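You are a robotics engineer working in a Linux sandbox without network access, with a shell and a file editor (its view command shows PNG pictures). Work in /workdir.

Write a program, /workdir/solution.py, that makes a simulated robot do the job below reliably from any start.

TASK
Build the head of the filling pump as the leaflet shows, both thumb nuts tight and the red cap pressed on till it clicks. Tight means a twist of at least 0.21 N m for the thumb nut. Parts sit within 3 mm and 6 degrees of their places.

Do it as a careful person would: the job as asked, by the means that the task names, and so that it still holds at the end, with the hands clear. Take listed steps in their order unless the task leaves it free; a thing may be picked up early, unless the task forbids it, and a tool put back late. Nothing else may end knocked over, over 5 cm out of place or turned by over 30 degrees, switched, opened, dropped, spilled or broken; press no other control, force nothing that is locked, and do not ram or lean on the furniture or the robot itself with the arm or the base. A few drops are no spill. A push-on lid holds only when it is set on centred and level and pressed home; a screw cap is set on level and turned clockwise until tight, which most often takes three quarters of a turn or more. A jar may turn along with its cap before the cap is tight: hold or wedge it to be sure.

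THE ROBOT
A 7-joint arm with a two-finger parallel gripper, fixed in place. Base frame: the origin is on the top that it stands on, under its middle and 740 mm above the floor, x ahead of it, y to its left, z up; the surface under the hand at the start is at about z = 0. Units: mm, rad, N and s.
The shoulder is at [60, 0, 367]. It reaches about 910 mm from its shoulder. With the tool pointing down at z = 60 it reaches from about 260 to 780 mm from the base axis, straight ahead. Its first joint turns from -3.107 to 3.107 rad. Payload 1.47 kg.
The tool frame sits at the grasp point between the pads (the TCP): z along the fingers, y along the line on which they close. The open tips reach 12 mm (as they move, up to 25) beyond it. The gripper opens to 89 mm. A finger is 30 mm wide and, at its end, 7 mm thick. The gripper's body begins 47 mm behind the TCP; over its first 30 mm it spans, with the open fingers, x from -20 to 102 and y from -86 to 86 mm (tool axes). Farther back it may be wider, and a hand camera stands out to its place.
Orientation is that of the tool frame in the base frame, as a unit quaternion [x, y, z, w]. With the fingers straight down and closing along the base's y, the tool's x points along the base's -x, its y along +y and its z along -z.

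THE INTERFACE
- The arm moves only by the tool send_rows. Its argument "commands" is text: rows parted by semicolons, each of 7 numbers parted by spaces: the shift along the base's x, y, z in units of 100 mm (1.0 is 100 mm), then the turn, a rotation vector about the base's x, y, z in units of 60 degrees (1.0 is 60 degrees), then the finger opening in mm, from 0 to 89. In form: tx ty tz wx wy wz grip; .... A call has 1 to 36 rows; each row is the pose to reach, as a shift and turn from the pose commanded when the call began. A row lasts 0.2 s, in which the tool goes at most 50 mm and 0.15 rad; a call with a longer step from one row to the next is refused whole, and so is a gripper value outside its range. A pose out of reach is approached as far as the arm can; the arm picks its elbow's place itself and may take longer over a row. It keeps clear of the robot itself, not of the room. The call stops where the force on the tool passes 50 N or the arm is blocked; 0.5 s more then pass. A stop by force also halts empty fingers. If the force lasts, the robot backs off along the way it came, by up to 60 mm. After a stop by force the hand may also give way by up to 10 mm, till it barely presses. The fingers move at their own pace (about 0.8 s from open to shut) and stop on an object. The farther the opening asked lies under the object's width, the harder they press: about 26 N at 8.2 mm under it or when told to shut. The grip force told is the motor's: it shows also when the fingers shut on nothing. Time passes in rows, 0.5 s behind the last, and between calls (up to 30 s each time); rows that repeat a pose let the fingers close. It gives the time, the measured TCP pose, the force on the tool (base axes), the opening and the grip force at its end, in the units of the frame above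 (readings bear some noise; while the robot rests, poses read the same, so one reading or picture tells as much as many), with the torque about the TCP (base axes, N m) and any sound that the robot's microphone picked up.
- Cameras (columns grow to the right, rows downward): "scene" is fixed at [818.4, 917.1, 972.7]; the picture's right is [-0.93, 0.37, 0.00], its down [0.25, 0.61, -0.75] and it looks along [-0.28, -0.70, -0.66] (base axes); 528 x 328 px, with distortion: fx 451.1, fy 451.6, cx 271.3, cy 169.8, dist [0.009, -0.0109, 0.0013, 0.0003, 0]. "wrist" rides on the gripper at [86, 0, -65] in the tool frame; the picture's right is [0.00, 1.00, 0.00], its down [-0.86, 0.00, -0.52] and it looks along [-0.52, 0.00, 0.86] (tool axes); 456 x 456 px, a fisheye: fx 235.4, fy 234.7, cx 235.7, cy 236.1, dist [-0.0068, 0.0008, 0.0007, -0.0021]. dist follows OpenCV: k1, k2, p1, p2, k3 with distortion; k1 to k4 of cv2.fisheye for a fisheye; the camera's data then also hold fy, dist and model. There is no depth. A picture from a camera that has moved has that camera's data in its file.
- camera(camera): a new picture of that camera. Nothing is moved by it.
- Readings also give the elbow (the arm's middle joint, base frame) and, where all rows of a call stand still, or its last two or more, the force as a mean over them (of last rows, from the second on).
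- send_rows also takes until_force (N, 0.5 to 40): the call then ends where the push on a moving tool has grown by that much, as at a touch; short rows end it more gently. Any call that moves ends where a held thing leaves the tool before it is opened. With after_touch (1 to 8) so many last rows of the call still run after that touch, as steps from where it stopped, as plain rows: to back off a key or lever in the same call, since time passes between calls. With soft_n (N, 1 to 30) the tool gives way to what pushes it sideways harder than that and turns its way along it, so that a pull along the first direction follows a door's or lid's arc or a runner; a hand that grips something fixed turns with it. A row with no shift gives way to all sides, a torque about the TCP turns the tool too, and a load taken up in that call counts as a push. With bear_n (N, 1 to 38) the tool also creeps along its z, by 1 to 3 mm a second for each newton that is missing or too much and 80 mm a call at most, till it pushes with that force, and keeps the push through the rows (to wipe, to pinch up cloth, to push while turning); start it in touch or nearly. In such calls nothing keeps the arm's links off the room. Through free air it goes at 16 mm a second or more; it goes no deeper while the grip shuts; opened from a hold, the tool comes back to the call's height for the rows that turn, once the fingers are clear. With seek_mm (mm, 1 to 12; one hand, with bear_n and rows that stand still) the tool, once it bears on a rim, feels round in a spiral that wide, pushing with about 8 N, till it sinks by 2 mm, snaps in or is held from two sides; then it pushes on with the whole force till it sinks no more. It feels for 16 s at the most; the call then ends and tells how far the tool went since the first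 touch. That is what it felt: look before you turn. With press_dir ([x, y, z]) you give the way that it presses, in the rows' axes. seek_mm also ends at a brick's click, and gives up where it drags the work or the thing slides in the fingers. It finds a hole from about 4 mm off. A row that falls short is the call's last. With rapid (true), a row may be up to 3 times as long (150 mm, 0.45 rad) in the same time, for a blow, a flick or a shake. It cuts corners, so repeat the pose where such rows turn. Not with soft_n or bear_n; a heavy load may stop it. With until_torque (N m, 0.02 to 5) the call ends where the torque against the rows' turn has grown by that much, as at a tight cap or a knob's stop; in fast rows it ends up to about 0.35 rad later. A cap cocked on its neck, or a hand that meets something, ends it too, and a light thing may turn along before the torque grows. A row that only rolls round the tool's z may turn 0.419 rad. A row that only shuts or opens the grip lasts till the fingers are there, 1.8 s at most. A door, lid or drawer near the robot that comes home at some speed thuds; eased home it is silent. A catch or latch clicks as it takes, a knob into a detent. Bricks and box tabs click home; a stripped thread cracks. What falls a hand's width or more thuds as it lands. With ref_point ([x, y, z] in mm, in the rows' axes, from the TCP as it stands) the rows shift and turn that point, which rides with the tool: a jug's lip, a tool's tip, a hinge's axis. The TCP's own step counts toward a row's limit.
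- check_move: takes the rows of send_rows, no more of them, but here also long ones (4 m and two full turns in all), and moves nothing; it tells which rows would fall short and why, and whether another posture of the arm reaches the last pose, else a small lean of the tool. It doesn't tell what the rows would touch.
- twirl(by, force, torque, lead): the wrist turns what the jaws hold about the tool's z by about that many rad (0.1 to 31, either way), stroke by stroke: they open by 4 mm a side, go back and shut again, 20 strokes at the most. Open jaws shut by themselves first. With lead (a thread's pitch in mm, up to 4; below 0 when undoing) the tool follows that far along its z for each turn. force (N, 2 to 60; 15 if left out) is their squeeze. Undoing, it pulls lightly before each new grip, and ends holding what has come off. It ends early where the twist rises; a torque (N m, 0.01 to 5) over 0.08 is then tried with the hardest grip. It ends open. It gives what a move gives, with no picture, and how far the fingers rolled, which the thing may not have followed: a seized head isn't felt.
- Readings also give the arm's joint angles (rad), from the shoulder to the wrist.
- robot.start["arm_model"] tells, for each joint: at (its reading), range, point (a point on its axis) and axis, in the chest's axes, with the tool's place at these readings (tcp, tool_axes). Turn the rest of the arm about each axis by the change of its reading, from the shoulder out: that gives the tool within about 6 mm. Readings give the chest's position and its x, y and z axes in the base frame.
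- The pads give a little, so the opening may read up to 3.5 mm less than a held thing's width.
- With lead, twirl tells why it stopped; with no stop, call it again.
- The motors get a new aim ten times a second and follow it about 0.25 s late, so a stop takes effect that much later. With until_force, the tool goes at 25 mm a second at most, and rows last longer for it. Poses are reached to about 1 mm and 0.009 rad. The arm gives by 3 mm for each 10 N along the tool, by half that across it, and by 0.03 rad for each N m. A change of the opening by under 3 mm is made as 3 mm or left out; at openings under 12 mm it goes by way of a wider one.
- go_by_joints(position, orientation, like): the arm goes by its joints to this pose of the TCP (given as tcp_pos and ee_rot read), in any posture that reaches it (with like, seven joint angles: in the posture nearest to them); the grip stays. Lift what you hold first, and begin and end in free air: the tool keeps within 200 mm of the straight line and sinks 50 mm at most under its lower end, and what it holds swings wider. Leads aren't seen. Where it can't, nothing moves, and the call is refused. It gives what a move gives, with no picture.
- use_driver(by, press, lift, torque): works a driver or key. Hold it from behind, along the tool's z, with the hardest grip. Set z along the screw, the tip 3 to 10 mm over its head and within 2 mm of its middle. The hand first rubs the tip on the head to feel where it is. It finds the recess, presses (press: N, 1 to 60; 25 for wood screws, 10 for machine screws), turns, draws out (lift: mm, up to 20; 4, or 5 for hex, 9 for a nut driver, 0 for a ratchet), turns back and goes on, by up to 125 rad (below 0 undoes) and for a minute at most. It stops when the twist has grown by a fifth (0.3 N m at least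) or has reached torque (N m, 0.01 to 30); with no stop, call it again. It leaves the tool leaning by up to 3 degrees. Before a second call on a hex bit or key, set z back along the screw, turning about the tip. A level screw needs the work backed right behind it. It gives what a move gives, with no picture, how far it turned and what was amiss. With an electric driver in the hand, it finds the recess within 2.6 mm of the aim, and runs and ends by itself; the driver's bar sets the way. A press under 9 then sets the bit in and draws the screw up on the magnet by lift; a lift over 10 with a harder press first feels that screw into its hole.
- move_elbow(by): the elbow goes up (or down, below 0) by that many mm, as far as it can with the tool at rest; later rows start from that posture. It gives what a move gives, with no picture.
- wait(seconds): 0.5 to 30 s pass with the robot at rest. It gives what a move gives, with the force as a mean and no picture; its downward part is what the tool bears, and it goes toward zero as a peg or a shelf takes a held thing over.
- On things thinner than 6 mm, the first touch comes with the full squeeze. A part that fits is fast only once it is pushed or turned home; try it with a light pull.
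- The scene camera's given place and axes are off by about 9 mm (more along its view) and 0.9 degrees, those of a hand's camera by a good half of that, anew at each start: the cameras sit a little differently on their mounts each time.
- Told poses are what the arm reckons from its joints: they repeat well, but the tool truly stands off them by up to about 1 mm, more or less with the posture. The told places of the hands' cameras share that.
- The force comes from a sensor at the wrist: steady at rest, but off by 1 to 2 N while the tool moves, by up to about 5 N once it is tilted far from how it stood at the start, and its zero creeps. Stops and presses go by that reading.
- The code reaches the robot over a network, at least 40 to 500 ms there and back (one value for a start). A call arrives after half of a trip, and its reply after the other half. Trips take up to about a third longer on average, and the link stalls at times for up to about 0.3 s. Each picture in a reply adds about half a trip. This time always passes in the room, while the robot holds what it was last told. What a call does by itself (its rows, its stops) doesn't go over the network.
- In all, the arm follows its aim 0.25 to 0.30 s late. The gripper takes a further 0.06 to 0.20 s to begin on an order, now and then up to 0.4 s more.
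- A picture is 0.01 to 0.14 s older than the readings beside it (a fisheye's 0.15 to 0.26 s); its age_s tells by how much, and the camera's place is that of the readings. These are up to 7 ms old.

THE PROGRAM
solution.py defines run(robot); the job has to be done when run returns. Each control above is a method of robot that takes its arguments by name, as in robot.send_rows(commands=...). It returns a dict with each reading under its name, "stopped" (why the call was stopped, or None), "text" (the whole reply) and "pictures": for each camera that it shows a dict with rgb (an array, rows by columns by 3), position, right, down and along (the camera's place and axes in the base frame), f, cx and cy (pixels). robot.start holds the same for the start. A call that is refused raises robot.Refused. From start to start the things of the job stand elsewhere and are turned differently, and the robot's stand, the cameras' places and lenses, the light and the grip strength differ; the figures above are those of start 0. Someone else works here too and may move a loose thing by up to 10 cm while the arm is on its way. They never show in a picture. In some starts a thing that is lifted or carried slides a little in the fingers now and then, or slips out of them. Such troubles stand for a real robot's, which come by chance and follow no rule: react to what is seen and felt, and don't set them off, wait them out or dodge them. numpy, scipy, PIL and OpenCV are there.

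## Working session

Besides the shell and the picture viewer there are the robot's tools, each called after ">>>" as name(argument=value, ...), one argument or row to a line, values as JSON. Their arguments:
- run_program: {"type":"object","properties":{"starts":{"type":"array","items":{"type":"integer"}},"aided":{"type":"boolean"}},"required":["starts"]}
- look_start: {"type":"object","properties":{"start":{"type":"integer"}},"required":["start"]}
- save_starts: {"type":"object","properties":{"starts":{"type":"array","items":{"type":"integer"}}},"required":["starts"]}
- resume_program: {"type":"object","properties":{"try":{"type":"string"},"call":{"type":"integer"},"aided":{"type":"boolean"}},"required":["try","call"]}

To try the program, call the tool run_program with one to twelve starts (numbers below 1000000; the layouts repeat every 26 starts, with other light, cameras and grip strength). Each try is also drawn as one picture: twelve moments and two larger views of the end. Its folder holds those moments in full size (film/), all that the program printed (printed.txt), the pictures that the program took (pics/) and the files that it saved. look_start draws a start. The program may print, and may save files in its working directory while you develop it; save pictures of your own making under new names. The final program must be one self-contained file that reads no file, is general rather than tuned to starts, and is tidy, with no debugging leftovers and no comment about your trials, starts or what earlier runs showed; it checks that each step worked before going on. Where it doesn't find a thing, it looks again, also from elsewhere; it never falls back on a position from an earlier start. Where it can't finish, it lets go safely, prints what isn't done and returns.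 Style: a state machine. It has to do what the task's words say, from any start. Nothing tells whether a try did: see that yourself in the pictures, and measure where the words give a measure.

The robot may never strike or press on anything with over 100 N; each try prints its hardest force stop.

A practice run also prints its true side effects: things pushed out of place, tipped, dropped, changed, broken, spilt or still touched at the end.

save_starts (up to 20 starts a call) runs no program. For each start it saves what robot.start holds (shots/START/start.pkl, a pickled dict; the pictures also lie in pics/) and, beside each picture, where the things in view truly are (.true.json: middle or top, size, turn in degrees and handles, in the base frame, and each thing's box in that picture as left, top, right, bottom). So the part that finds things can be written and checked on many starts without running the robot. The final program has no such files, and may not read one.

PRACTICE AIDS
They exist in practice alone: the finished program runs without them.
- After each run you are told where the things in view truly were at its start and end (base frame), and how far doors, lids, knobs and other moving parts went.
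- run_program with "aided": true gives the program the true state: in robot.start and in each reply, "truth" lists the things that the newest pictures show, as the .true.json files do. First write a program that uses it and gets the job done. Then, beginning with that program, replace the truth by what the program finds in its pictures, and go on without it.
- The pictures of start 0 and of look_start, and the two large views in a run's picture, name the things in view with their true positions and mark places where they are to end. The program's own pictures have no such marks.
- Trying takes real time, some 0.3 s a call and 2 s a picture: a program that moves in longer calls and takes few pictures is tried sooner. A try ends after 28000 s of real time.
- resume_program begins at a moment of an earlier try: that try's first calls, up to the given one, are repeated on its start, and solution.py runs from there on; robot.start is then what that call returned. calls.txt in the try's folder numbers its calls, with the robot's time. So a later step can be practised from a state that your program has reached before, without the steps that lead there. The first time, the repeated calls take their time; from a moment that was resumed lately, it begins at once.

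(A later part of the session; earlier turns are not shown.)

```bash
cd /workdir && cat src/00_head.py src/10_geometry.py src/15_shapes.py src/17_parts.py
```

```text
import collections
import contextlib
import functools
import itertools

import cv2
import numpy as np
from scipy import ndimage, optimize
from scipy.spatial.transform import Rotation

# ---------------------------------------------------------------- geometry

UP = np.array([0.0, 0.0, 1.0])


def unit(v):
    v = np.asarray(v, float)
    return v / np.maximum(np.linalg.norm(v, axis=-1, keepdims=True), 1e-9)


def wrap(angle, period=2 * np.pi):
    return (angle + period / 2) % period - period / 2


def turn(vector):
    return Rotation.from_rotvec(vector).as_matrix()


def polar(radius, angle, z=0.0):
    angle = np.asarray(angle, float)
    return np.stack([radius * np.cos(angle), radius * np.sin(angle), z + 0 * angle], -1)


class Pose:
    """A rigid frame: origin p and axes R (as columns)."""

    def __init__(self, p=(0, 0, 0), R=None):
        self.p = np.array(p, float)
        self.R = np.eye(3) if R is None else np.array(R, float)

    @staticmethod
    def flat(x, y, z=0.0, yaw=0.0):
        return Pose((x, y, z), turn(UP * yaw))

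    def __matmul__(self, other):
        return Pose(self(other.p), self.R @ other.R)

    def __call__(self, points):
        return np.asarray(points, float) @ self.R.T + self.p

    def local(self, points):
        return (np.asarray(points, float) - self.p) @ self.R

    def inverse(self):
        return Pose(-self.p @ self.R, self.R.T)

    def shifted(self, by):
        return Pose(self.p + by, self.R)

    def nudged(self, step):
        """This frame shifted by step[:3] and turned by step[3:], both in its own axes."""
        return self @ Pose(step[:3], turn(step[3:]))

    def apart(self, other):
        """Distance and angle to another frame."""
        return np.linalg.norm(self.p - other.p), Rotation.from_matrix(self.R.T @ other.R).magnitude()

    @property
    def yaw(self):
        return np.arctan2(self.R[1, 0], self.R[0, 0])

    @property
    def lean(self):
        return np.arccos(np.clip(self.R[2, 2], -1, 1))


def spread(low, high, count):
    count = max(1, int(count))
    return low + (high - low) * (np.arange(count) + 0.5) / count


def edge_rows(points, tangents, beside):
    """Edges are rows of a point, its tangent and a small step off the solid's flank."""
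    return np.stack(np.broadcast_arrays(points, tangents, beside), 1)


class Block:
    """A box between limits on the axes of a frame; `edges` names those that pictures show."""

    def __init__(self, xs, ys, zs, frame=Pose(), edges="top side foot"):
        low, high = np.sort([xs, ys, zs]).T
        self.frame = frame @ Pose((low + high) / 2)
        self.half = (high - low) / 2
        self.shown = edges.split()

    def distance(self, points):
        x, y, z = np.moveaxis(np.abs(self.frame.local(points)) - self.half, -1, 0)
        outside = np.hypot(np.hypot(np.maximum(x, 0), np.maximum(y, 0)), np.maximum(z, 0))
        return outside + np.minimum(np.maximum(np.maximum(x, y), z), 0)

    def hides(self, points, eye):
        start, ways = self.frame.local(eye), (points - eye) @ self.frame.R + 1e-9
        a, b = (-self.half - start) / ways, (self.half - start) / ways
        enter = functools.reduce(np.maximum, np.minimum(a, b).T, 0).T
        leave = functools.reduce(np.minimum, np.maximum(a, b).T, 1).T
        return enter < leave - 0.003

    def edges(self, eye, spacing):
        rows = []
        for axis in range(3):
            steps = spread(-1, 1, 2 * self.half[axis] / spacing)
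            for signs in itertools.product((-1, 1), repeat=2):
                corner = np.insert(np.array(signs, float), axis, 0)
                if eye is None or ("foot", "side", "top")[int(corner[2]) + 1] in self.shown:
                    along = np.eye(3)[axis]
                    points = self.frame((corner + steps[:, None] * along) * self.half)
                    rows.append(edge_rows(points, self.frame.R @ along, self.frame.R @ (corner * [0.8, 0.8, -0.3])))
        return rows


class Round:
    """An upright cylinder, with a bore if given, or a sector of one around the +y direction."""

    def __init__(self, x, y, radius, zs, bore=0.0, span=np.pi, edges="top side foot"):
        self.centre = np.array([x, y, 0.0])
        self.radius, self.zs, self.bore, self.span = radius, zs, bore, span
        self.shown = edges.split()

    def distance(self, points):
        q = points - self.centre
        r = np.hypot(q[..., 0], q[..., 1])
        across = np.maximum(r - self.radius, self.bore - r) if self.bore else r - self.radius
        if self.span < np.pi:
            across = np.maximum(across, (np.abs(np.arctan2(q[..., 0], q[..., 1])) - self.span) * r)
        along = np.maximum(q[..., 2] - self.zs[1], self.zs[0] - q[..., 2])
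        return np.hypot(np.maximum(across, 0), np.maximum(along, 0)) + np.minimum(np.maximum(across, along), 0)

    def hides(self, points, eye):
        start, ways = eye - self.centre, points - eye + 1e-9
        flat = (ways[..., :2] ** 2).sum(-1)
        nearest = -(ways[..., :2] @ start[:2]) / flat
        half = np.sqrt(np.maximum(nearest ** 2 + ((self.radius - 0.15) ** 2 - start[:2] @ start[:2]) / flat, 0))
        a, b = ((z - start[2]) / ways[..., 2] for z in self.zs)
        enter = np.maximum(np.maximum(nearest - half, np.minimum(a, b)), 0)
        leave = np.minimum(np.minimum(nearest + half, np.maximum(a, b)), 0.997)
        hidden = enter < leave
        if self.bore:
            steps = np.linspace(enter[hidden], leave[hidden], 14)[1:-1, :, None]
            hidden[hidden] = self.distance(eye + steps * ways[hidden]).min(0) < -0.15
        return hidden

    def edges(self, eye, spacing):
        rows = []
        for end, z, inward in (("foot", self.zs[0], 0.3), ("top", self.zs[1], -0.3)):
            for radius, outward in ((self.radius, 0.8), (self.bore, -0.8)):
                if radius and (eye is None or end in self.shown):
                    a = np.pi / 2 + spread(-self.span, self.span, max(12, 2 * self.span * radius / spacing))
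                    rows.append(edge_rows(self.centre + polar(radius, a, z), polar(1, a + np.pi / 2),
                                          polar(outward, a, inward)))
        flanks = np.pi / 2 + spread(-self.span, self.span, 6) if eye is None else self.horizon(eye)
        heights = spread(*self.zs, np.ptp(self.zs) / spacing)[:, None] * UP
        return rows + [edge_rows(self.centre + polar(self.radius, a) + heights, UP, polar(0.8, a)) for a in flanks]

    def horizon(self, eye):
        """The angles at which the flank turns away from the eye."""
        dx, dy, _ = eye - self.centre
        half = np.arccos(min(1, self.radius / max(np.hypot(dx, dy), 1e-6)))
        if "side" not in self.shown or half < 0.5:
            return []
        return [a for a in np.arctan2(dy, dx) + np.array([-half, half]) if abs(wrap(a - np.pi / 2)) <= self.span]


class Shape:
    """A union of solids, in its own frame."""

    def __init__(self, *solids, spacing=2.5):
        self.solids, self.spacing = solids, spacing
        wires = [np.concatenate([rows[:, 0] for rows in solid.edges(None, 5.0)]) for solid in solids]
        self.wire = np.concatenate(wires)
        self.boxes = [(wire.min(0) - 1, wire.max(0) + 1) for wire in [self.wire, *wires]]
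        self.middle = np.mean(self.boxes[0], axis=0)
        self.radius = np.linalg.norm(self.wire - self.middle, axis=1).max()

    def nearest(self, points, enough):
        """The least distance of the points, counted up to `enough`."""
        for solid, (low, high) in zip([None, *self.solids], self.boxes):
            x, y, z = (np.abs(points - (low + high) / 2) < (high - low) / 2 + enough).T
            near = points[x & y & z]
            if solid is None:
                points = near
            elif len(near):
                enough = min(enough, solid.distance(near).min())
            if not len(points):
                break
        return enough

    def distance(self, points):
        return np.min([solid.distance(points) for solid in self.solids], axis=0)

    def hides(self, points, eye):
        return np.any([solid.hides(points, eye) for solid in self.solids], axis=0)

    def edges(self, eye):
        """The edges that show from the eye: not hidden, and not buried where two solids join."""
        edges = np.concatenate([rows for solid in self.solids for rows in solid.edges(eye, self.spacing)])
        edges = edges[self.distance(edges[:, 0] + edges[:, 2]) > -0.1]
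        return edges[~self.hides(edges[:, 0], eye)]


class Body:
    """A shape at a place."""

    def __init__(self, shape, pose=Pose()):
        self.shape, self.pose = shape, pose

    @property
    def middle(self):
        return self.pose(self.shape.middle)

    def distance(self, points):
        return self.shape.distance(self.pose.local(points))

    def hides(self, points, eye):
        return self.shape.hides(self.pose.local(points), self.pose.local(eye))

    def clearance(self, other, enough=25.0, shifts=np.zeros((1, 3))):
        """The free distance to another body, counted up to `enough`, while this one is moved by the shifts."""
        apart = np.linalg.norm(self.middle + shifts - other.middle, axis=1) - self.shape.radius - other.shape.radius
        shifts = shifts[apart < enough]
        for a, b, sign in ((self, other, 1), (other, self, -1)) if len(shifts) else ():
            points = (b.pose.inverse() @ a.pose)(a.shape.wire) + sign * (shifts @ b.pose.R)[:, None]
            enough = b.shape.nearest(points.reshape(-1, 3), enough)
        return enough
# ---------------------------------------------------------------- what things look like

SOCKETS = np.radians([-90, 30, 150])
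SOCKET_RADIUS = 26.0
STUDS = (-66.0, 66.0)
FRAME_Y = -64.0
DECK = 70.0
DISC = 76.0
COVER_TOP = 6.0
NUT_WIDTH = 28.5
SIDES = (-1, 1)

CASE = Block((-98.7, 98.7), (-83.6, 83.6), (0, DECK), edges="top")
CASE_CORNERS = np.array([(x, y, 0) for x in (-100, 100) for y in (-85, 85)])
HOUSING = Shape(
    CASE,
    Block((-121, 121), (-13, 13), (0, 7), edges=""),
    Round(0, 0, 37, (DECK, DISC), edges="top"),
    *[Round(*polar(SOCKET_RADIUS, a)[:2], 8.5, (DISC, 86), bore=5.3, edges="top side") for a in SOCKETS],
    Round(0, 0, 5, (DISC, 149), edges="side"),
    *[Round(x, 0, 3.6, (DECK, 150.5), edges="top side") for x in STUDS],
    *[Block((-38.3, 38.3), (FRAME_Y + 9.5 * s, FRAME_Y + 12.5 * s), (DECK, 78.5), edges="top") for s in SIDES],
    *[Block((35.3 * s, 38.3 * s), (FRAME_Y - 12.5, FRAME_Y + 12.5), (DECK, 78.5), edges="top") for s in SIDES],
    spacing=4.0)
LEAFLET = Shape(Block((-210, 210), (0, 326), (-2, 0), Pose((0, -95.5, 1), turn([0.95, 0, 0])), edges="top"),
                spacing=10.0)
BACKDROP = Shape(Block((-900, 900), (390, 400), (0, 900)))
STAND = Shape(Block((-135, 140), (-130, 215), (75, 100)), Round(0, 40, 120, (0, 75)),
              Round(60, 0, 88, (100, 430)), Round(-95, 175, 65, (100, 900)))

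PIN_HOLES = (-40.0, 0.0, 40.0)
PIN_FOOT = 4.0
PIN_BLOCK = Shape(Block((-60, 60), (-18, 18), (0, 16)), spacing=4.0)
PIN = Shape(Round(0, 0, 5, (1, 43)), Round(0, 0, 4, (0, 44), edges="top foot"), spacing=2.0)
ROLLER = Shape(Round(0, 0, 13, (0, 22), bore=5.2))
STAR = Shape(Round(0, 0, 12, (0, 18), bore=5.2),
             *[Round(*polar(SOCKET_RADIUS, a)[:2], 9.6, (0, 8), bore=5.2) for a in SOCKETS],
             *[Block((9, 19), (-6, 6), (0, 8), Pose.flat(0, 0, 0, a), edges="top foot") for a in SOCKETS])
TRACK = Shape(Round(0, 0, 57, (0, 58), bore=43, span=np.pi / 2),
              *[Round(x, 0, 12, (0, 58), bore=4.6) for x in STUDS], spacing=4.0)
GUIDE = Shape(Block((-35, 35), (-9, 9), (0, 22)), Block((-18.2, 18.2), (-9, 9), (22, 42), edges="top side"),
              *[Block((26 * s, 35 * s), (-9, 9), (22, 42), edges="top side") for s in SIDES])
LUGS = Shape(*[Block((-6, 6), (27 * s, 55 * s), (6, 20)) for s in SIDES])
COVER = Shape(Block((-84, 84), (-60, 60), (0, COVER_TOP), edges="top"), *LUGS.solids, spacing=4.0)
NUT = Shape(Round(0, 0, 14.5, (6, 16), bore=3.6), Round(0, 0, 8, (0, 6), bore=3.6, edges="side foot"))
CAP = Shape(Round(0, 0, 11, (0, 16.5), edges="top side foot"), Round(0, 0, 8.5, (16.5, 20), edges="top"))


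def fingertip(gap):
    """How far the fingertips reach beyond the TCP at an opening."""
    return np.sqrt(55 ** 2 - ((gap - 18) / 2) ** 2) - 30.0


PALM = [Block((-29, 29), (-55, 55), (-80, -45)), Block((-42, 42), (-56, 56), (-165, -78)),
        Block((-62, -34), (-22, 22), (-129, -84)), Block((-49, 49), (-49, 49), (-250, -165))]
CAMERA = [Block((70, 118), (-21, 21), (-111, -62)), Block((37, 104), (-16, 16), (-144, -91))]


@functools.cache
def hand_at(gap, camera=True):
    """The hand in the tool's frame, opened by a whole number of millimetres."""
    pad, tip = gap / 2, fingertip(gap)
    steps = ((15.5, 7, tip - 10, tip), (16, 14, tip - 42, tip - 10), (15, 28, tip - 54, tip - 42),
             (15, 41, tip - 66, tip - 54), (15, min(52, 88 - pad), -95, tip - 66))
    fingers = [Block((-x, x), (pad * s, (pad + thick) * s), zs) for x, thick, *zs in steps for s in SIDES]
    return Shape(*fingers, *PALM, *CAMERA * camera)
# ---------------------------------------------------------------- the parts

QUARTER = np.pi / 2
PAD_HALF = 15.0
PICK_ROOM = 12.0
RELEASE_ROOM = 8.0

# Fingers closing along `yaw` on an upright line at x, y that reaches over zs, where the part is that wide;
# margins: how near to the pads' edge that line may come, where their middle cannot get to it.
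Pinch = collections.namedtuple("Pinch", "x y yaw width zs cost margins", defaults=[0.0, (3.5, 5.5, 9.0)])
# The tool's frame in the part's.
Grip = collections.namedtuple("Grip", "tool width cost")


class Kind:
    """A sort of part: how it looks, how it may lie and how it may be held.

    folds: how often it repeats in a full turn, 0 if it is round. tint: the logarithms of its brightness,
    red to green and blue to green against the table's, then how far brightness and hue may stray.
    tumbles: the turns that bring it from upright to its other ways of lying.
    """

    def __init__(self, name, shape, folds, tint, pinches=(), tumbles=(), reversible=False, painted=None):
        self.name, self.shape, self.folds, self.tint, self.pinches = name, shape, folds, tint, pinches
        self.painted = painted or shape
        self.height = shape.wire[:, 2].max()
        self.spins = [Pose.flat(0, 0, 0, yaw) for yaw in np.linspace(0, 2 * np.pi, folds or 24, endpoint=False)]
        reverse = Pose(self.height * UP, turn([0, np.pi, 0]))
        self.alike = self.spins + [reverse @ spin for spin in self.spins if reversible]
        self.rests = [self.resting(turn(tumble)) for tumble in [(0, 0, 0), *tumbles]]

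    def resting(self, axes):
        points = self.shape.wire @ axes.T
        return Pose(-np.append((points.min(0) + points.max(0))[:2] / 2, points[:, 2].min()), axes)

    def likeness(self, colour):
        red, green, blue = np.moveaxis(np.log(colour + 0.02), -1, 0)
        bright, warm, cold, stray, hue_stray = self.tint
        return np.exp(-0.5 * ((((red + green + blue) / 3 - bright) / stray) ** 2
                              + ((red - green - warm) ** 2 + (blue - green - cold) ** 2) / hue_stray ** 2))

    def grips(self):
        """All ways to put the pads on it, the surest first."""
        grips, steepest = [], 180 if any(rest.R[2, 2] < -0.9 for rest in self.rests) else 90
        for pinch, side, pitch in itertools.product(self.pinches, (0, np.pi) if self.folds else (0,),
                                                    np.radians(np.arange(-steepest, steepest + 1, 10))):
            frame = Pose.flat(pinch.x, pinch.y, 0, pinch.yaw + side - QUARTER)
            axes = turn([0, np.pi - pitch, 0])
            line = spread(*pinch.zs, 2 * np.ptp(pinch.zs))[:, None] * UP
            end, inward = (pinch.zs[0], 1) if abs(pitch) < QUARTER + 0.01 else (pinch.zs[1], -1)
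            asides = PAD_HALF * abs(np.cos(pitch)) - np.array(pinch.margins)
            for aside, inset in itertools.product([0, *asides, *-asides], (-2.0, 2.0, 4.5, 9.0)):
                tips = Pose((aside, 0, end + inward * (inset + PAD_HALF * abs(np.sin(pitch)))), axes)
                x, _, z = tips.local(line).T
                pressed = (np.abs(x) < PAD_HALF - 1) & (z < -0.5) & (z > -28)
                tool = frame @ tips @ Pose(-fingertip(pinch.width) * UP)
                hand = Body(hand_at(round(pinch.width + PICK_ROOM)), tool)
                if pressed.sum() >= 9 and hand.clearance(Body(self.shape), 2.0) > 1:
                    cost = pinch.cost + 20 / min(pressed.sum(), 32) + 0.03 * abs(x[pressed].mean())
                    grips.append(Grip(tool, pinch.width, cost))
        return sorted(grips, key=lambda grip: grip.cost)


class Part(Body):
    def __init__(self, kind, pose):
        super().__init__(kind.shape, pose)
        self.kind = kind


ON_SIDE, ON_END, OVER = (QUARTER, 0, 0), (0, QUARTER, 0), (np.pi, 0, 0)
BLOCK_KIND = Kind("pin block", PIN_BLOCK, 2, (-0.8, -0.04, 0.06, 0.3, 0.1))
PIN_KIND = Kind("roller pin", PIN, 0, (0.0, -0.02, 0.03, 1.0, 0.08), [Pinch(0, 0, 0, 10, (18, 43))],
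                [ON_SIDE], reversible=True)
ROLLER_KIND = Kind("roller", ROLLER, 0, (0.2, 0.02, -0.05, 0.3, 0.06), [Pinch(0, 0, 0, 26, (0, 22))],
                   [ON_SIDE], reversible=True)
STAR_KIND = Kind("rotor star", STAR, 3, (-0.65, -0.44, 0.47, 0.6, 0.2), [Pinch(0, 0, 0, 24, (8, 18))], [OVER])
TRACK_KIND = Kind("curved track", TRACK, 1, (-0.85, 0.0, 0.02, 0.35, 0.1),
                  [Pinch(*polar(49, a)[:2], a, 16, (28, 58), 2 * abs(a - QUARTER), ())
                   for a in QUARTER + np.array([0, -0.4, 0.4, -0.8, 0.8])], [ON_SIDE], reversible=True)
GUIDE_KIND = Kind("tube guide", GUIDE, 2, (-0.45, -0.55, -0.36, 0.6, 0.2),
                  [Pinch(0, 0, QUARTER, 18, (14, 42), 0, ()), Pinch(0, 0, 0, 70, (14, 42), 0.3, (9.0,))],
                  [ON_SIDE, OVER, ON_END])
COVER_KIND = Kind("cover", COVER, 2, (-0.28, 0.44, -0.49, 0.6, 0.2),
                  [Pinch(0, 41, 0, 12, (6, 20), 0, ()), Pinch(0, 41, QUARTER, 28, (6, 20), 0.5, ())], painted=LUGS)
NUT_KIND = Kind("thumb nut", NUT, 0, (0.0, -0.01, 0.03, 1.0, 0.07), [Pinch(0, 0, 0, NUT_WIDTH, (6, 16))], [OVER])
CAP_KIND = Kind("red cap", CAP, 0, (-0.45, 0.72, -0.04, 0.6, 0.22), [Pinch(0, 0, 0, 22, (0, 16.5))], [ON_SIDE, OVER])

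KINDS = [BLOCK_KIND, ROLLER_KIND, STAR_KIND, TRACK_KIND, GUIDE_KIND, COVER_KIND, NUT_KIND, CAP_KIND, PIN_KIND]

# The leaflet's steps: a part's seat in the housing's frame, how far above it the part first meets its
# guides, and how far above it the part comes to rest before it is screwed or pressed home.
Step = collections.namedtuple("Step", "kind seat rim rest", defaults=[0.0])
STEPS = [
    *[Step(PIN_KIND, Pose(polar(SOCKET_RADIUS, a, 75)), 11) for a in SOCKETS],
    *[Step(ROLLER_KIND, Pose(polar(SOCKET_RADIUS, a, 86)), 33) for a in SOCKETS],
    Step(STAR_KIND, Pose((0, 0, 108)), 41),
    Step(TRACK_KIND, Pose((0, 0, DECK)), 80.5),
    Step(GUIDE_KIND, Pose((0, FRAME_Y, DECK)), 8.5),
    Step(COVER_KIND, Pose((0, 0, 128)), 22.5),
    *[Step(NUT_KIND, Pose((x, 0, 134)), 16.5, 7.2) for x in STUDS],
    Step(CAP_KIND, Pose((0, 0, 136)), 13, 10),
]
```

```bash
cd /workdir && cat src/20_view.py src/25_finding.py
```

```text
# ---------------------------------------------------------------- pictures

def edge_field(image, usable, floor):
    """Edges as complex numbers: the angle is twice the gradient's, the length nears 1 on a clear edge."""
    gradient = cv2.Sobel(image, cv2.CV_32F, 1, 0, scale=0.125) + 1j * cv2.Sobel(image, cv2.CV_32F, 0, 1, scale=0.125)
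    tensor = (gradient * gradient).mean(-1)
    grain = np.median(np.abs(tensor[usable])) if usable.any() else 0.0
    return (tensor / (np.abs(tensor) + floor ** 2 + 8 * grain)).astype(np.complex64)


class View:
    """One picture of the hand's camera. Its frame is the told one, corrected by the camera's true mounting."""

    def __init__(self, picture, tool, gap, mount):
        self.rgb = picture["rgb"].astype(np.float32)
        self.focal = np.array([picture["f"], picture.get("fy", picture["f"])])
        self.middle = np.array([picture["cx"], picture["cy"]])
        self.size = np.array(self.rgb.shape[1::-1])
        self.dist = picture["dist"]
        axes = np.stack([picture["right"], picture["down"], picture["along"]], 1)
        self.told = Pose(picture["position"], Rotation.from_matrix(axes).as_matrix())
        self.tool, self.mount = tool, mount
        self.hand = Body(hand_at(round(gap), camera=False), tool)
        self.smooth = cv2.GaussianBlur(np.sqrt(self.rgb + 4) * 22, (0, 0), 0.6)
        open_part = np.zeros(self.rgb.shape[:2], bool)
        open_part[self.size[1] // 7:self.size[1] * 4 // 7, self.size[0] // 7:self.size[0] * 6 // 7] = True
        field = edge_field(self.smooth, open_part, 2.0)
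        self.edges = np.dstack([field.real, field.imag])
        self.ground = np.median(self.rgb[open_part], axis=0)

    @property
    def pose(self):
        return self.told.nudged(self.mount)

    def pixels(self, points, pose=None):
        x, y, z = np.moveaxis((pose or self.pose).local(points), -1, 0)
        r = np.maximum(np.hypot(x, y), 1e-9)
        angle = np.minimum(np.arctan2(r, z), 1.5)
        scale = angle * np.polyval([*self.dist[3::-1], 1], angle * angle) / r
        return np.stack([x * scale, y * scale], -1) * self.focal + self.middle

    def sees(self, points, bodies=()):
        pixels, eye = self.pixels(points), self.pose.p
        seen = ((pixels > 3) & (pixels < self.size - 4)).all(-1)
        seen &= np.linalg.norm(pixels - self.middle, axis=-1) < 0.52 * self.size[0]
        for body in [self.hand, *bodies]:
            seen &= ~body.hides(points, eye)
        return seen

    @staticmethod
    def sample(image, pixels):
        flat = pixels.astype(np.float32).reshape(-1, 2)
        padded = np.pad(flat, ((0, 512 - len(flat) % 512), (0, 0))).reshape(-1, 512, 2)
        values = cv2.remap(image, padded, None, cv2.INTER_LINEAR)
        return values.reshape(-1, image.shape[2])[:len(flat)].reshape(*pixels.shape[:-1], image.shape[2])

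    def find_edges(self, pixels, normals, reach):
        """Along each normal: the offset of the likeliest edge, and its strength."""
        offsets = np.arange(-reach - 1, reach + 1.01, 0.5)
        profile = self.sample(self.smooth, pixels[:, None] + normals[:, None] * offsets[:, None])
        slope = np.sqrt(((profile[:, 2:] - profile[:, :-2]) ** 2).mean(-1))
        inner = slope[:, 1:-1]
        peak = (inner >= slope[:, :-2]) & (inner > slope[:, 2:])
        weight = np.exp(-0.5 * (offsets[2:-2] / (0.6 * reach)) ** 2)
        best = np.argmax(peak * np.sqrt(inner) * weight, 1)
        rows = np.arange(len(best))
        a, b, c = (slope[rows, best + i] for i in range(3))
        shift = 0.25 * (a - c) / np.minimum(a - 2 * b + c, -1e-6)
        return offsets[best + 2] + np.clip(shift, -0.25, 0.25), b * peak[rows, best]

    def outline(self, body, others=()):
        """The body's edges, in its own frame, that this picture should show."""
        edges = body.shape.edges(body.pose.local(self.pose.p))
        return edges[self.sees(body.pose(edges[:, 0]), others)]

    def trace(self, edges, pose, camera=None):
        """Where edges fall in the picture, and their normals there."""
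        pixels = self.pixels(pose(edges[:, 0]), camera)
        along = unit(self.pixels(pose(edges[:, 0] + 0.1 * edges[:, 1]), camera) - pixels)
        return pixels, along[:, ::-1] * [-1, 1]

    def accord(self, pixels, normals):
        """From -1 to 1: how clearly the picture has edges with these normals at these pixels."""
        x, y = normals.T
        return (self.sample(self.edges, pixels) * np.stack([x * x - y * y, 2 * x * y], 1)).sum(-1)

    def agreement(self, body, others=()):
        return self.accord(*self.trace(self.outline(body, others), body.pose))


def settle(shape, views, frames, play, others, reaches):
    """Fits figures, each free by about its `play`, so that the shape's edges fall on those in the views.

    frames(figures, view) gives the shape's frame and the camera's.
    """
    figures, ones = np.zeros(len(play)), np.eye(len(play))
    outlines = [view.outline(Body(shape, frames(figures, view)[0]), others) for view in views]
    for reach in reaches:
        slopes, offsets, trust = [], [], []
        for view, edges in zip(views, outlines):
            pixels, normals = view.trace(edges, *frames(figures * play, view))
            offset, strength = view.find_edges(pixels, normals, reach)
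            moved = [frames((figures + 0.01 * one) * play, view) for one in ones]
            slopes.append(np.stack([100 * ((view.pixels(pose(edges[:, 0]), camera) - pixels) * normals).sum(1)
                                    for pose, camera in moved], 1))
            offsets.append(offset)
            trust.append(np.clip(strength / 15, 0, 1) ** 2)
        slopes, offsets, trust = map(np.concatenate, (slopes, offsets, trust))
        step = np.zeros(len(play))
        for scale in (reach, reach / 2, reach / 4, reach / 5):
            weights = trust / (1 + ((offsets - slopes @ step) / scale) ** 2)
            step = np.linalg.solve((slopes.T * weights) @ slopes + ones, (slopes.T * weights) @ offsets - figures)
        figures += step
    return figures * play


class Chart:
    """Views laid flat onto level planes over a square of the table, and merged."""

    COARSE = 4

    def __init__(self, views, centre, reach, cell, bodies):
        self.views, self.cell, self.bodies = views, cell, bodies
        self.count = int(2 * reach / cell / self.COARSE + 1)
        self.corner = np.asarray(centre[:2]) - (self.count * self.COARSE - 1) * cell / 2
        self.layer = functools.cache(self.lay)

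    def points(self, z=0.0, every=1):
        steps = (np.arange(self.count * self.COARSE // every) * every + (every - 1) / 2) * self.cell
        x, y = np.meshgrid(self.corner[0] + steps, self.corner[1] + steps)
        return np.dstack([x, y, np.full_like(x, z)])

    def lay(self, z):
        """At this height: the edge field, the colour against the table's, and where any view sees."""
        points, size = self.points(z, self.COARSE), (self.count * self.COARSE,) * 2
        edges, colour, total = 0, 0, 1e-6
        for view in self.views:
            ray = view.pose.p - points
            sharpness = view.sees(points, self.bodies) * 300 ** 3 * np.abs(ray[..., 2]) / (ray * ray).sum(-1) ** 2
            weight = cv2.resize(sharpness.astype(np.float32), size)
            pixels = cv2.resize(view.pixels(points).astype(np.float32), size)
            flat = cv2.GaussianBlur(cv2.remap(view.smooth, pixels, None, cv2.INTER_LINEAR), (0, 0), 0.6)
            edges = edges + weight * edge_field(flat, weight > 0, 2.0)
            colour = colour + weight[..., None] * cv2.remap(view.rgb, pixels, None, cv2.INTER_LINEAR) / view.ground
            total = total + weight
        return ndimage.gaussian_filter(edges / total, 0.6), colour / total[..., None], total > 1e-3

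    def matches(self, shape, rest, period, wanted, count):
        """The best places for the shape, resting so, among the cells that are wanted: (score, frame) pairs."""
        edges = shape.edges(rest.local(1e4 * UP))
        edges = edges[shape.distance(edges[:, 0] - edges[:, 2] + 6 * rest.R[2]) > 0]
        points, tangents = rest(edges[:, 0]), edges[:, 1] @ rest.R.T
        chosen = np.flatnonzero(np.abs(tangents[:, 2]) < 0.9)
        chosen = chosen[spread(0, len(chosen), min(len(chosen), 80)).astype(int)]
        heights, layers = np.unique(4 * np.round(points[chosen, 2] / 4), return_inverse=True)
        places = (points[chosen, 0] + 1j * points[chosen, 1]) / self.cell
        facing = -np.exp(-2j * np.arctan2(tangents[chosen, 1], tangents[chosen, 0]))
        border = int(np.abs(places).max() + 2)
        fields = np.pad([self.layer(z)[0] for z in heights], ((0, 0), (border, border), (border, border)))
        rows, columns = np.nonzero(wanted)
        cells = (rows + border) * fields.shape[2] + columns + border
        best, yaws = np.zeros(wanted.shape), np.zeros(wanted.shape)
        for yaw in spread(0, period, period * np.abs(places).max() / 1.5):
            turned = np.round(places * np.exp(1j * yaw))
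            offsets = ((layers * fields.shape[1] + turned.imag) * fields.shape[2] + turned.real).astype(int)
            phases = (facing * np.exp(-2j * yaw) / len(facing)).astype(np.complex64)
            score = (fields.ravel()[cells[:, None] + offsets] @ phases).real
            better = score > best[rows, columns]
            best[rows[better], columns[better]], yaws[rows[better], columns[better]] = score[better], yaw
        rows, columns = np.nonzero((best == ndimage.maximum_filter(best, int(16 / self.cell))) & (best > 0.05))
        ranked = sorted(zip(best[rows, columns], rows, columns), reverse=True)[:count]
        return [(score, Pose.flat(*self.corner + self.cell * np.array([column, row]), 0, yaws[row, column]) @ rest)
                for score, row, column in ranked]
# ---------------------------------------------------------------- finding things

def slid(pose, figures):
    """A frame shifted over the table and turned about the upright."""
    return Pose(pose.p + [figures[0], figures[1], 0], turn(UP * figures[2]) @ pose.R)


def fit_on_level(shape, pose, views, others, play=(4, 4, 0.1), reaches=(4, 3, 2, 1.5, 1.5)):
    return slid(pose, settle(shape, views, lambda figures, view: (slid(pose, figures), view.pose), play, others, reaches))


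def support(body, views, others):
    """How well the views bear the body's edges out (-1 to 1), and how many edge points they show."""
    agreement = np.concatenate([view.agreement(body, others) for view in views])
    return agreement.sum() / (len(agreement) + 5), len(agreement)


def find_housing(views, centre, reach, cell):
    chart = Chart(views, centre, reach, cell, [Body(STAND)])
    edges, _, seen = chart.layer(DISC)
    busy = ndimage.uniform_filter(np.abs(edges), int(60 / cell)) > 0.2
    found = chart.matches(HOUSING, Pose(), 2 * np.pi, busy & seen, 1)
    return Body(HOUSING, found[0][1]) if found and found[0][0] > 0.27 else None


def calibrate(spot, views):
    """The housing's frame and the camera's mounting that make these near views of it agree, and their least support."""
    play = np.array([10, 10, 0.1, 4, 4, 4, 0.008, 0.008, 0.008])
    marks = HOUSING.wire[::20]
    singles = [(view, body.pose) for view in views if (body := find_housing([view], spot, 150, 2.0))]
    groups = [[(view, other) for view, other in singles if np.all(np.less(pose.apart(other), (35, 0.25)))]
              for _, pose in singles]
    if not groups:
        return 0.0, None, None
    group, fits = max(groups, key=len), []
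    targets = [(view, view.pixels(pose(marks), view.told)) for view, pose in group]

    def frames(figures, view):
        return slid(group[0][1], figures), view.told.nudged(figures[3:])

    def misfit(figures, depth):
        misses = [3 * figures / play, [100 * (figures[5] - depth)]]
        for view, pixels in targets:
            pose, camera = frames(figures, view)
            misses.append(0.2 * (view.pixels(pose(marks), camera) - pixels).ravel())
        return np.concatenate(misses)

    for depth in (0, -7, 7, -14, 14):
        figures = optimize.least_squares(misfit, depth * np.eye(9)[5], x_scale=play, loss="soft_l1", args=[depth]).x
        for reaches in ((5, 4, 3, 3), (3, 2, 2, 1.5)):
            figures = figures + settle(HOUSING, views, lambda f, view: frames(figures + f, view), play, [], reaches)
        pose, supports = slid(group[0][1], figures), []
        for view in views:
            edges = view.outline(Body(HOUSING, pose))
            supports.append(view.accord(*view.trace(edges, *frames(figures, view))).mean())
        fits.append((min(supports), pose, figures[3:]))
    return max(fits, key=lambda fit: fit[0])


def find_leaflet(views, housing):
    chart = Chart(views, housing.pose((0, 200, 0)), 450, 4.0, [housing])
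    behind = housing.pose.local(chart.points())
    wanted = (np.abs(behind[..., 0]) < 220) & (np.abs(behind[..., 1] - 290) < 90)
    found = chart.matches(LEAFLET, Pose.flat(0, 0, 0, housing.pose.yaw - 0.4), 0.8, wanted, 4)
    bodies = [Body(LEAFLET, fit_on_level(LEAFLET, pose, views, [housing])) for _, pose in found]
    return max(bodies, key=lambda body: support(body, views, [housing])[0], default=None)


def belief(part, views, others):
    """From 0 to about 0.8: how well the views show this part here, by its edges and its colour."""
    kind, colours = part.kind, []
    for view in views:
        edges = view.outline(Body(kind.painted, part.pose), others)
        pixels = view.pixels(part.pose([edges[:, 0] - 3 * edges[:, 2], edges[:, 0] + 16 * edges[:, 2]]))
        colours.append(view.sample(view.rgb, pixels) / view.ground)
    likeness = kind.likeness(np.concatenate(colours, 1))
    inside, around = likeness.sum(1) / (likeness.shape[1] + 1)
    blurred = max(0, around - max(0.45, kind.likeness(np.ones(3))))
    return support(part, views, others)[0] * np.clip(0.25 + 1.5 * inside, 0, 1) * max(0, 1 - 3 * blurred)


def search(kind, rest, chart, area, others, count):
    """The likeliest places in an area for a part that rests so, as (belief, part) pairs."""
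    edges, colour, _ = chart.layer(4 * np.round(rest(kind.painted.wire)[:, 2].max() / 4))
    cue = area * ndimage.uniform_filter(kind.likeness(colour) * np.abs(edges), int(2 * kind.painted.radius / chart.cell))
    period = 2 * np.pi if abs(rest.R[2, 2]) < 0.9 else 2 * np.pi / kind.folds if kind.folds else 0
    if kind.shape.radius > 30:
        cue[1::2] = cue[:, 1::2] = 0
    wanted = cue > max(0.01, np.sort(cue, None)[-min(cue.size, 20000 if period else 80000)])
    parts = [Part(kind, fit_on_level(kind.shape, pose, chart.views, others))
             for _, pose in chart.matches(kind.shape, rest, period, wanted, count)]
    return [(belief(part, chart.views, others), part) for part in parts]


def fit_upright(shape, pose, views, others, shifts):
    """Fits the shape near each of these shifts up from its frame, as (support, frame) pairs."""
    fits = []
    for start in (pose.shifted(shift * UP) for shift in shifts):
        figures = settle(shape, views, lambda f, view: (slid(start, f).shifted(f[3] * UP), view.pose),
                         (0.7, 0.7, 0.03, 0.4), others, (4, 3, 2, 1.5))
        body = Body(shape, slid(start, figures).shifted(figures[3] * UP))
        fits.append((support(body, views, others)[0], body.pose))
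    return fits


def fit_in_hand(kind, hold, view, others):
    """The held part's frame in the tool's, allowing for its having slid down between the pads."""
    steady, *slides = fit_upright(kind.shape, view.tool @ hold, [view], others, [0, *range(-4, -17, -2)])
    best = max(slides, key=lambda fit: fit[0])
    return view.tool.inverse() @ (best if best[0] > max(steady[0] + 0.08, 0.3) else steady)[1]
```

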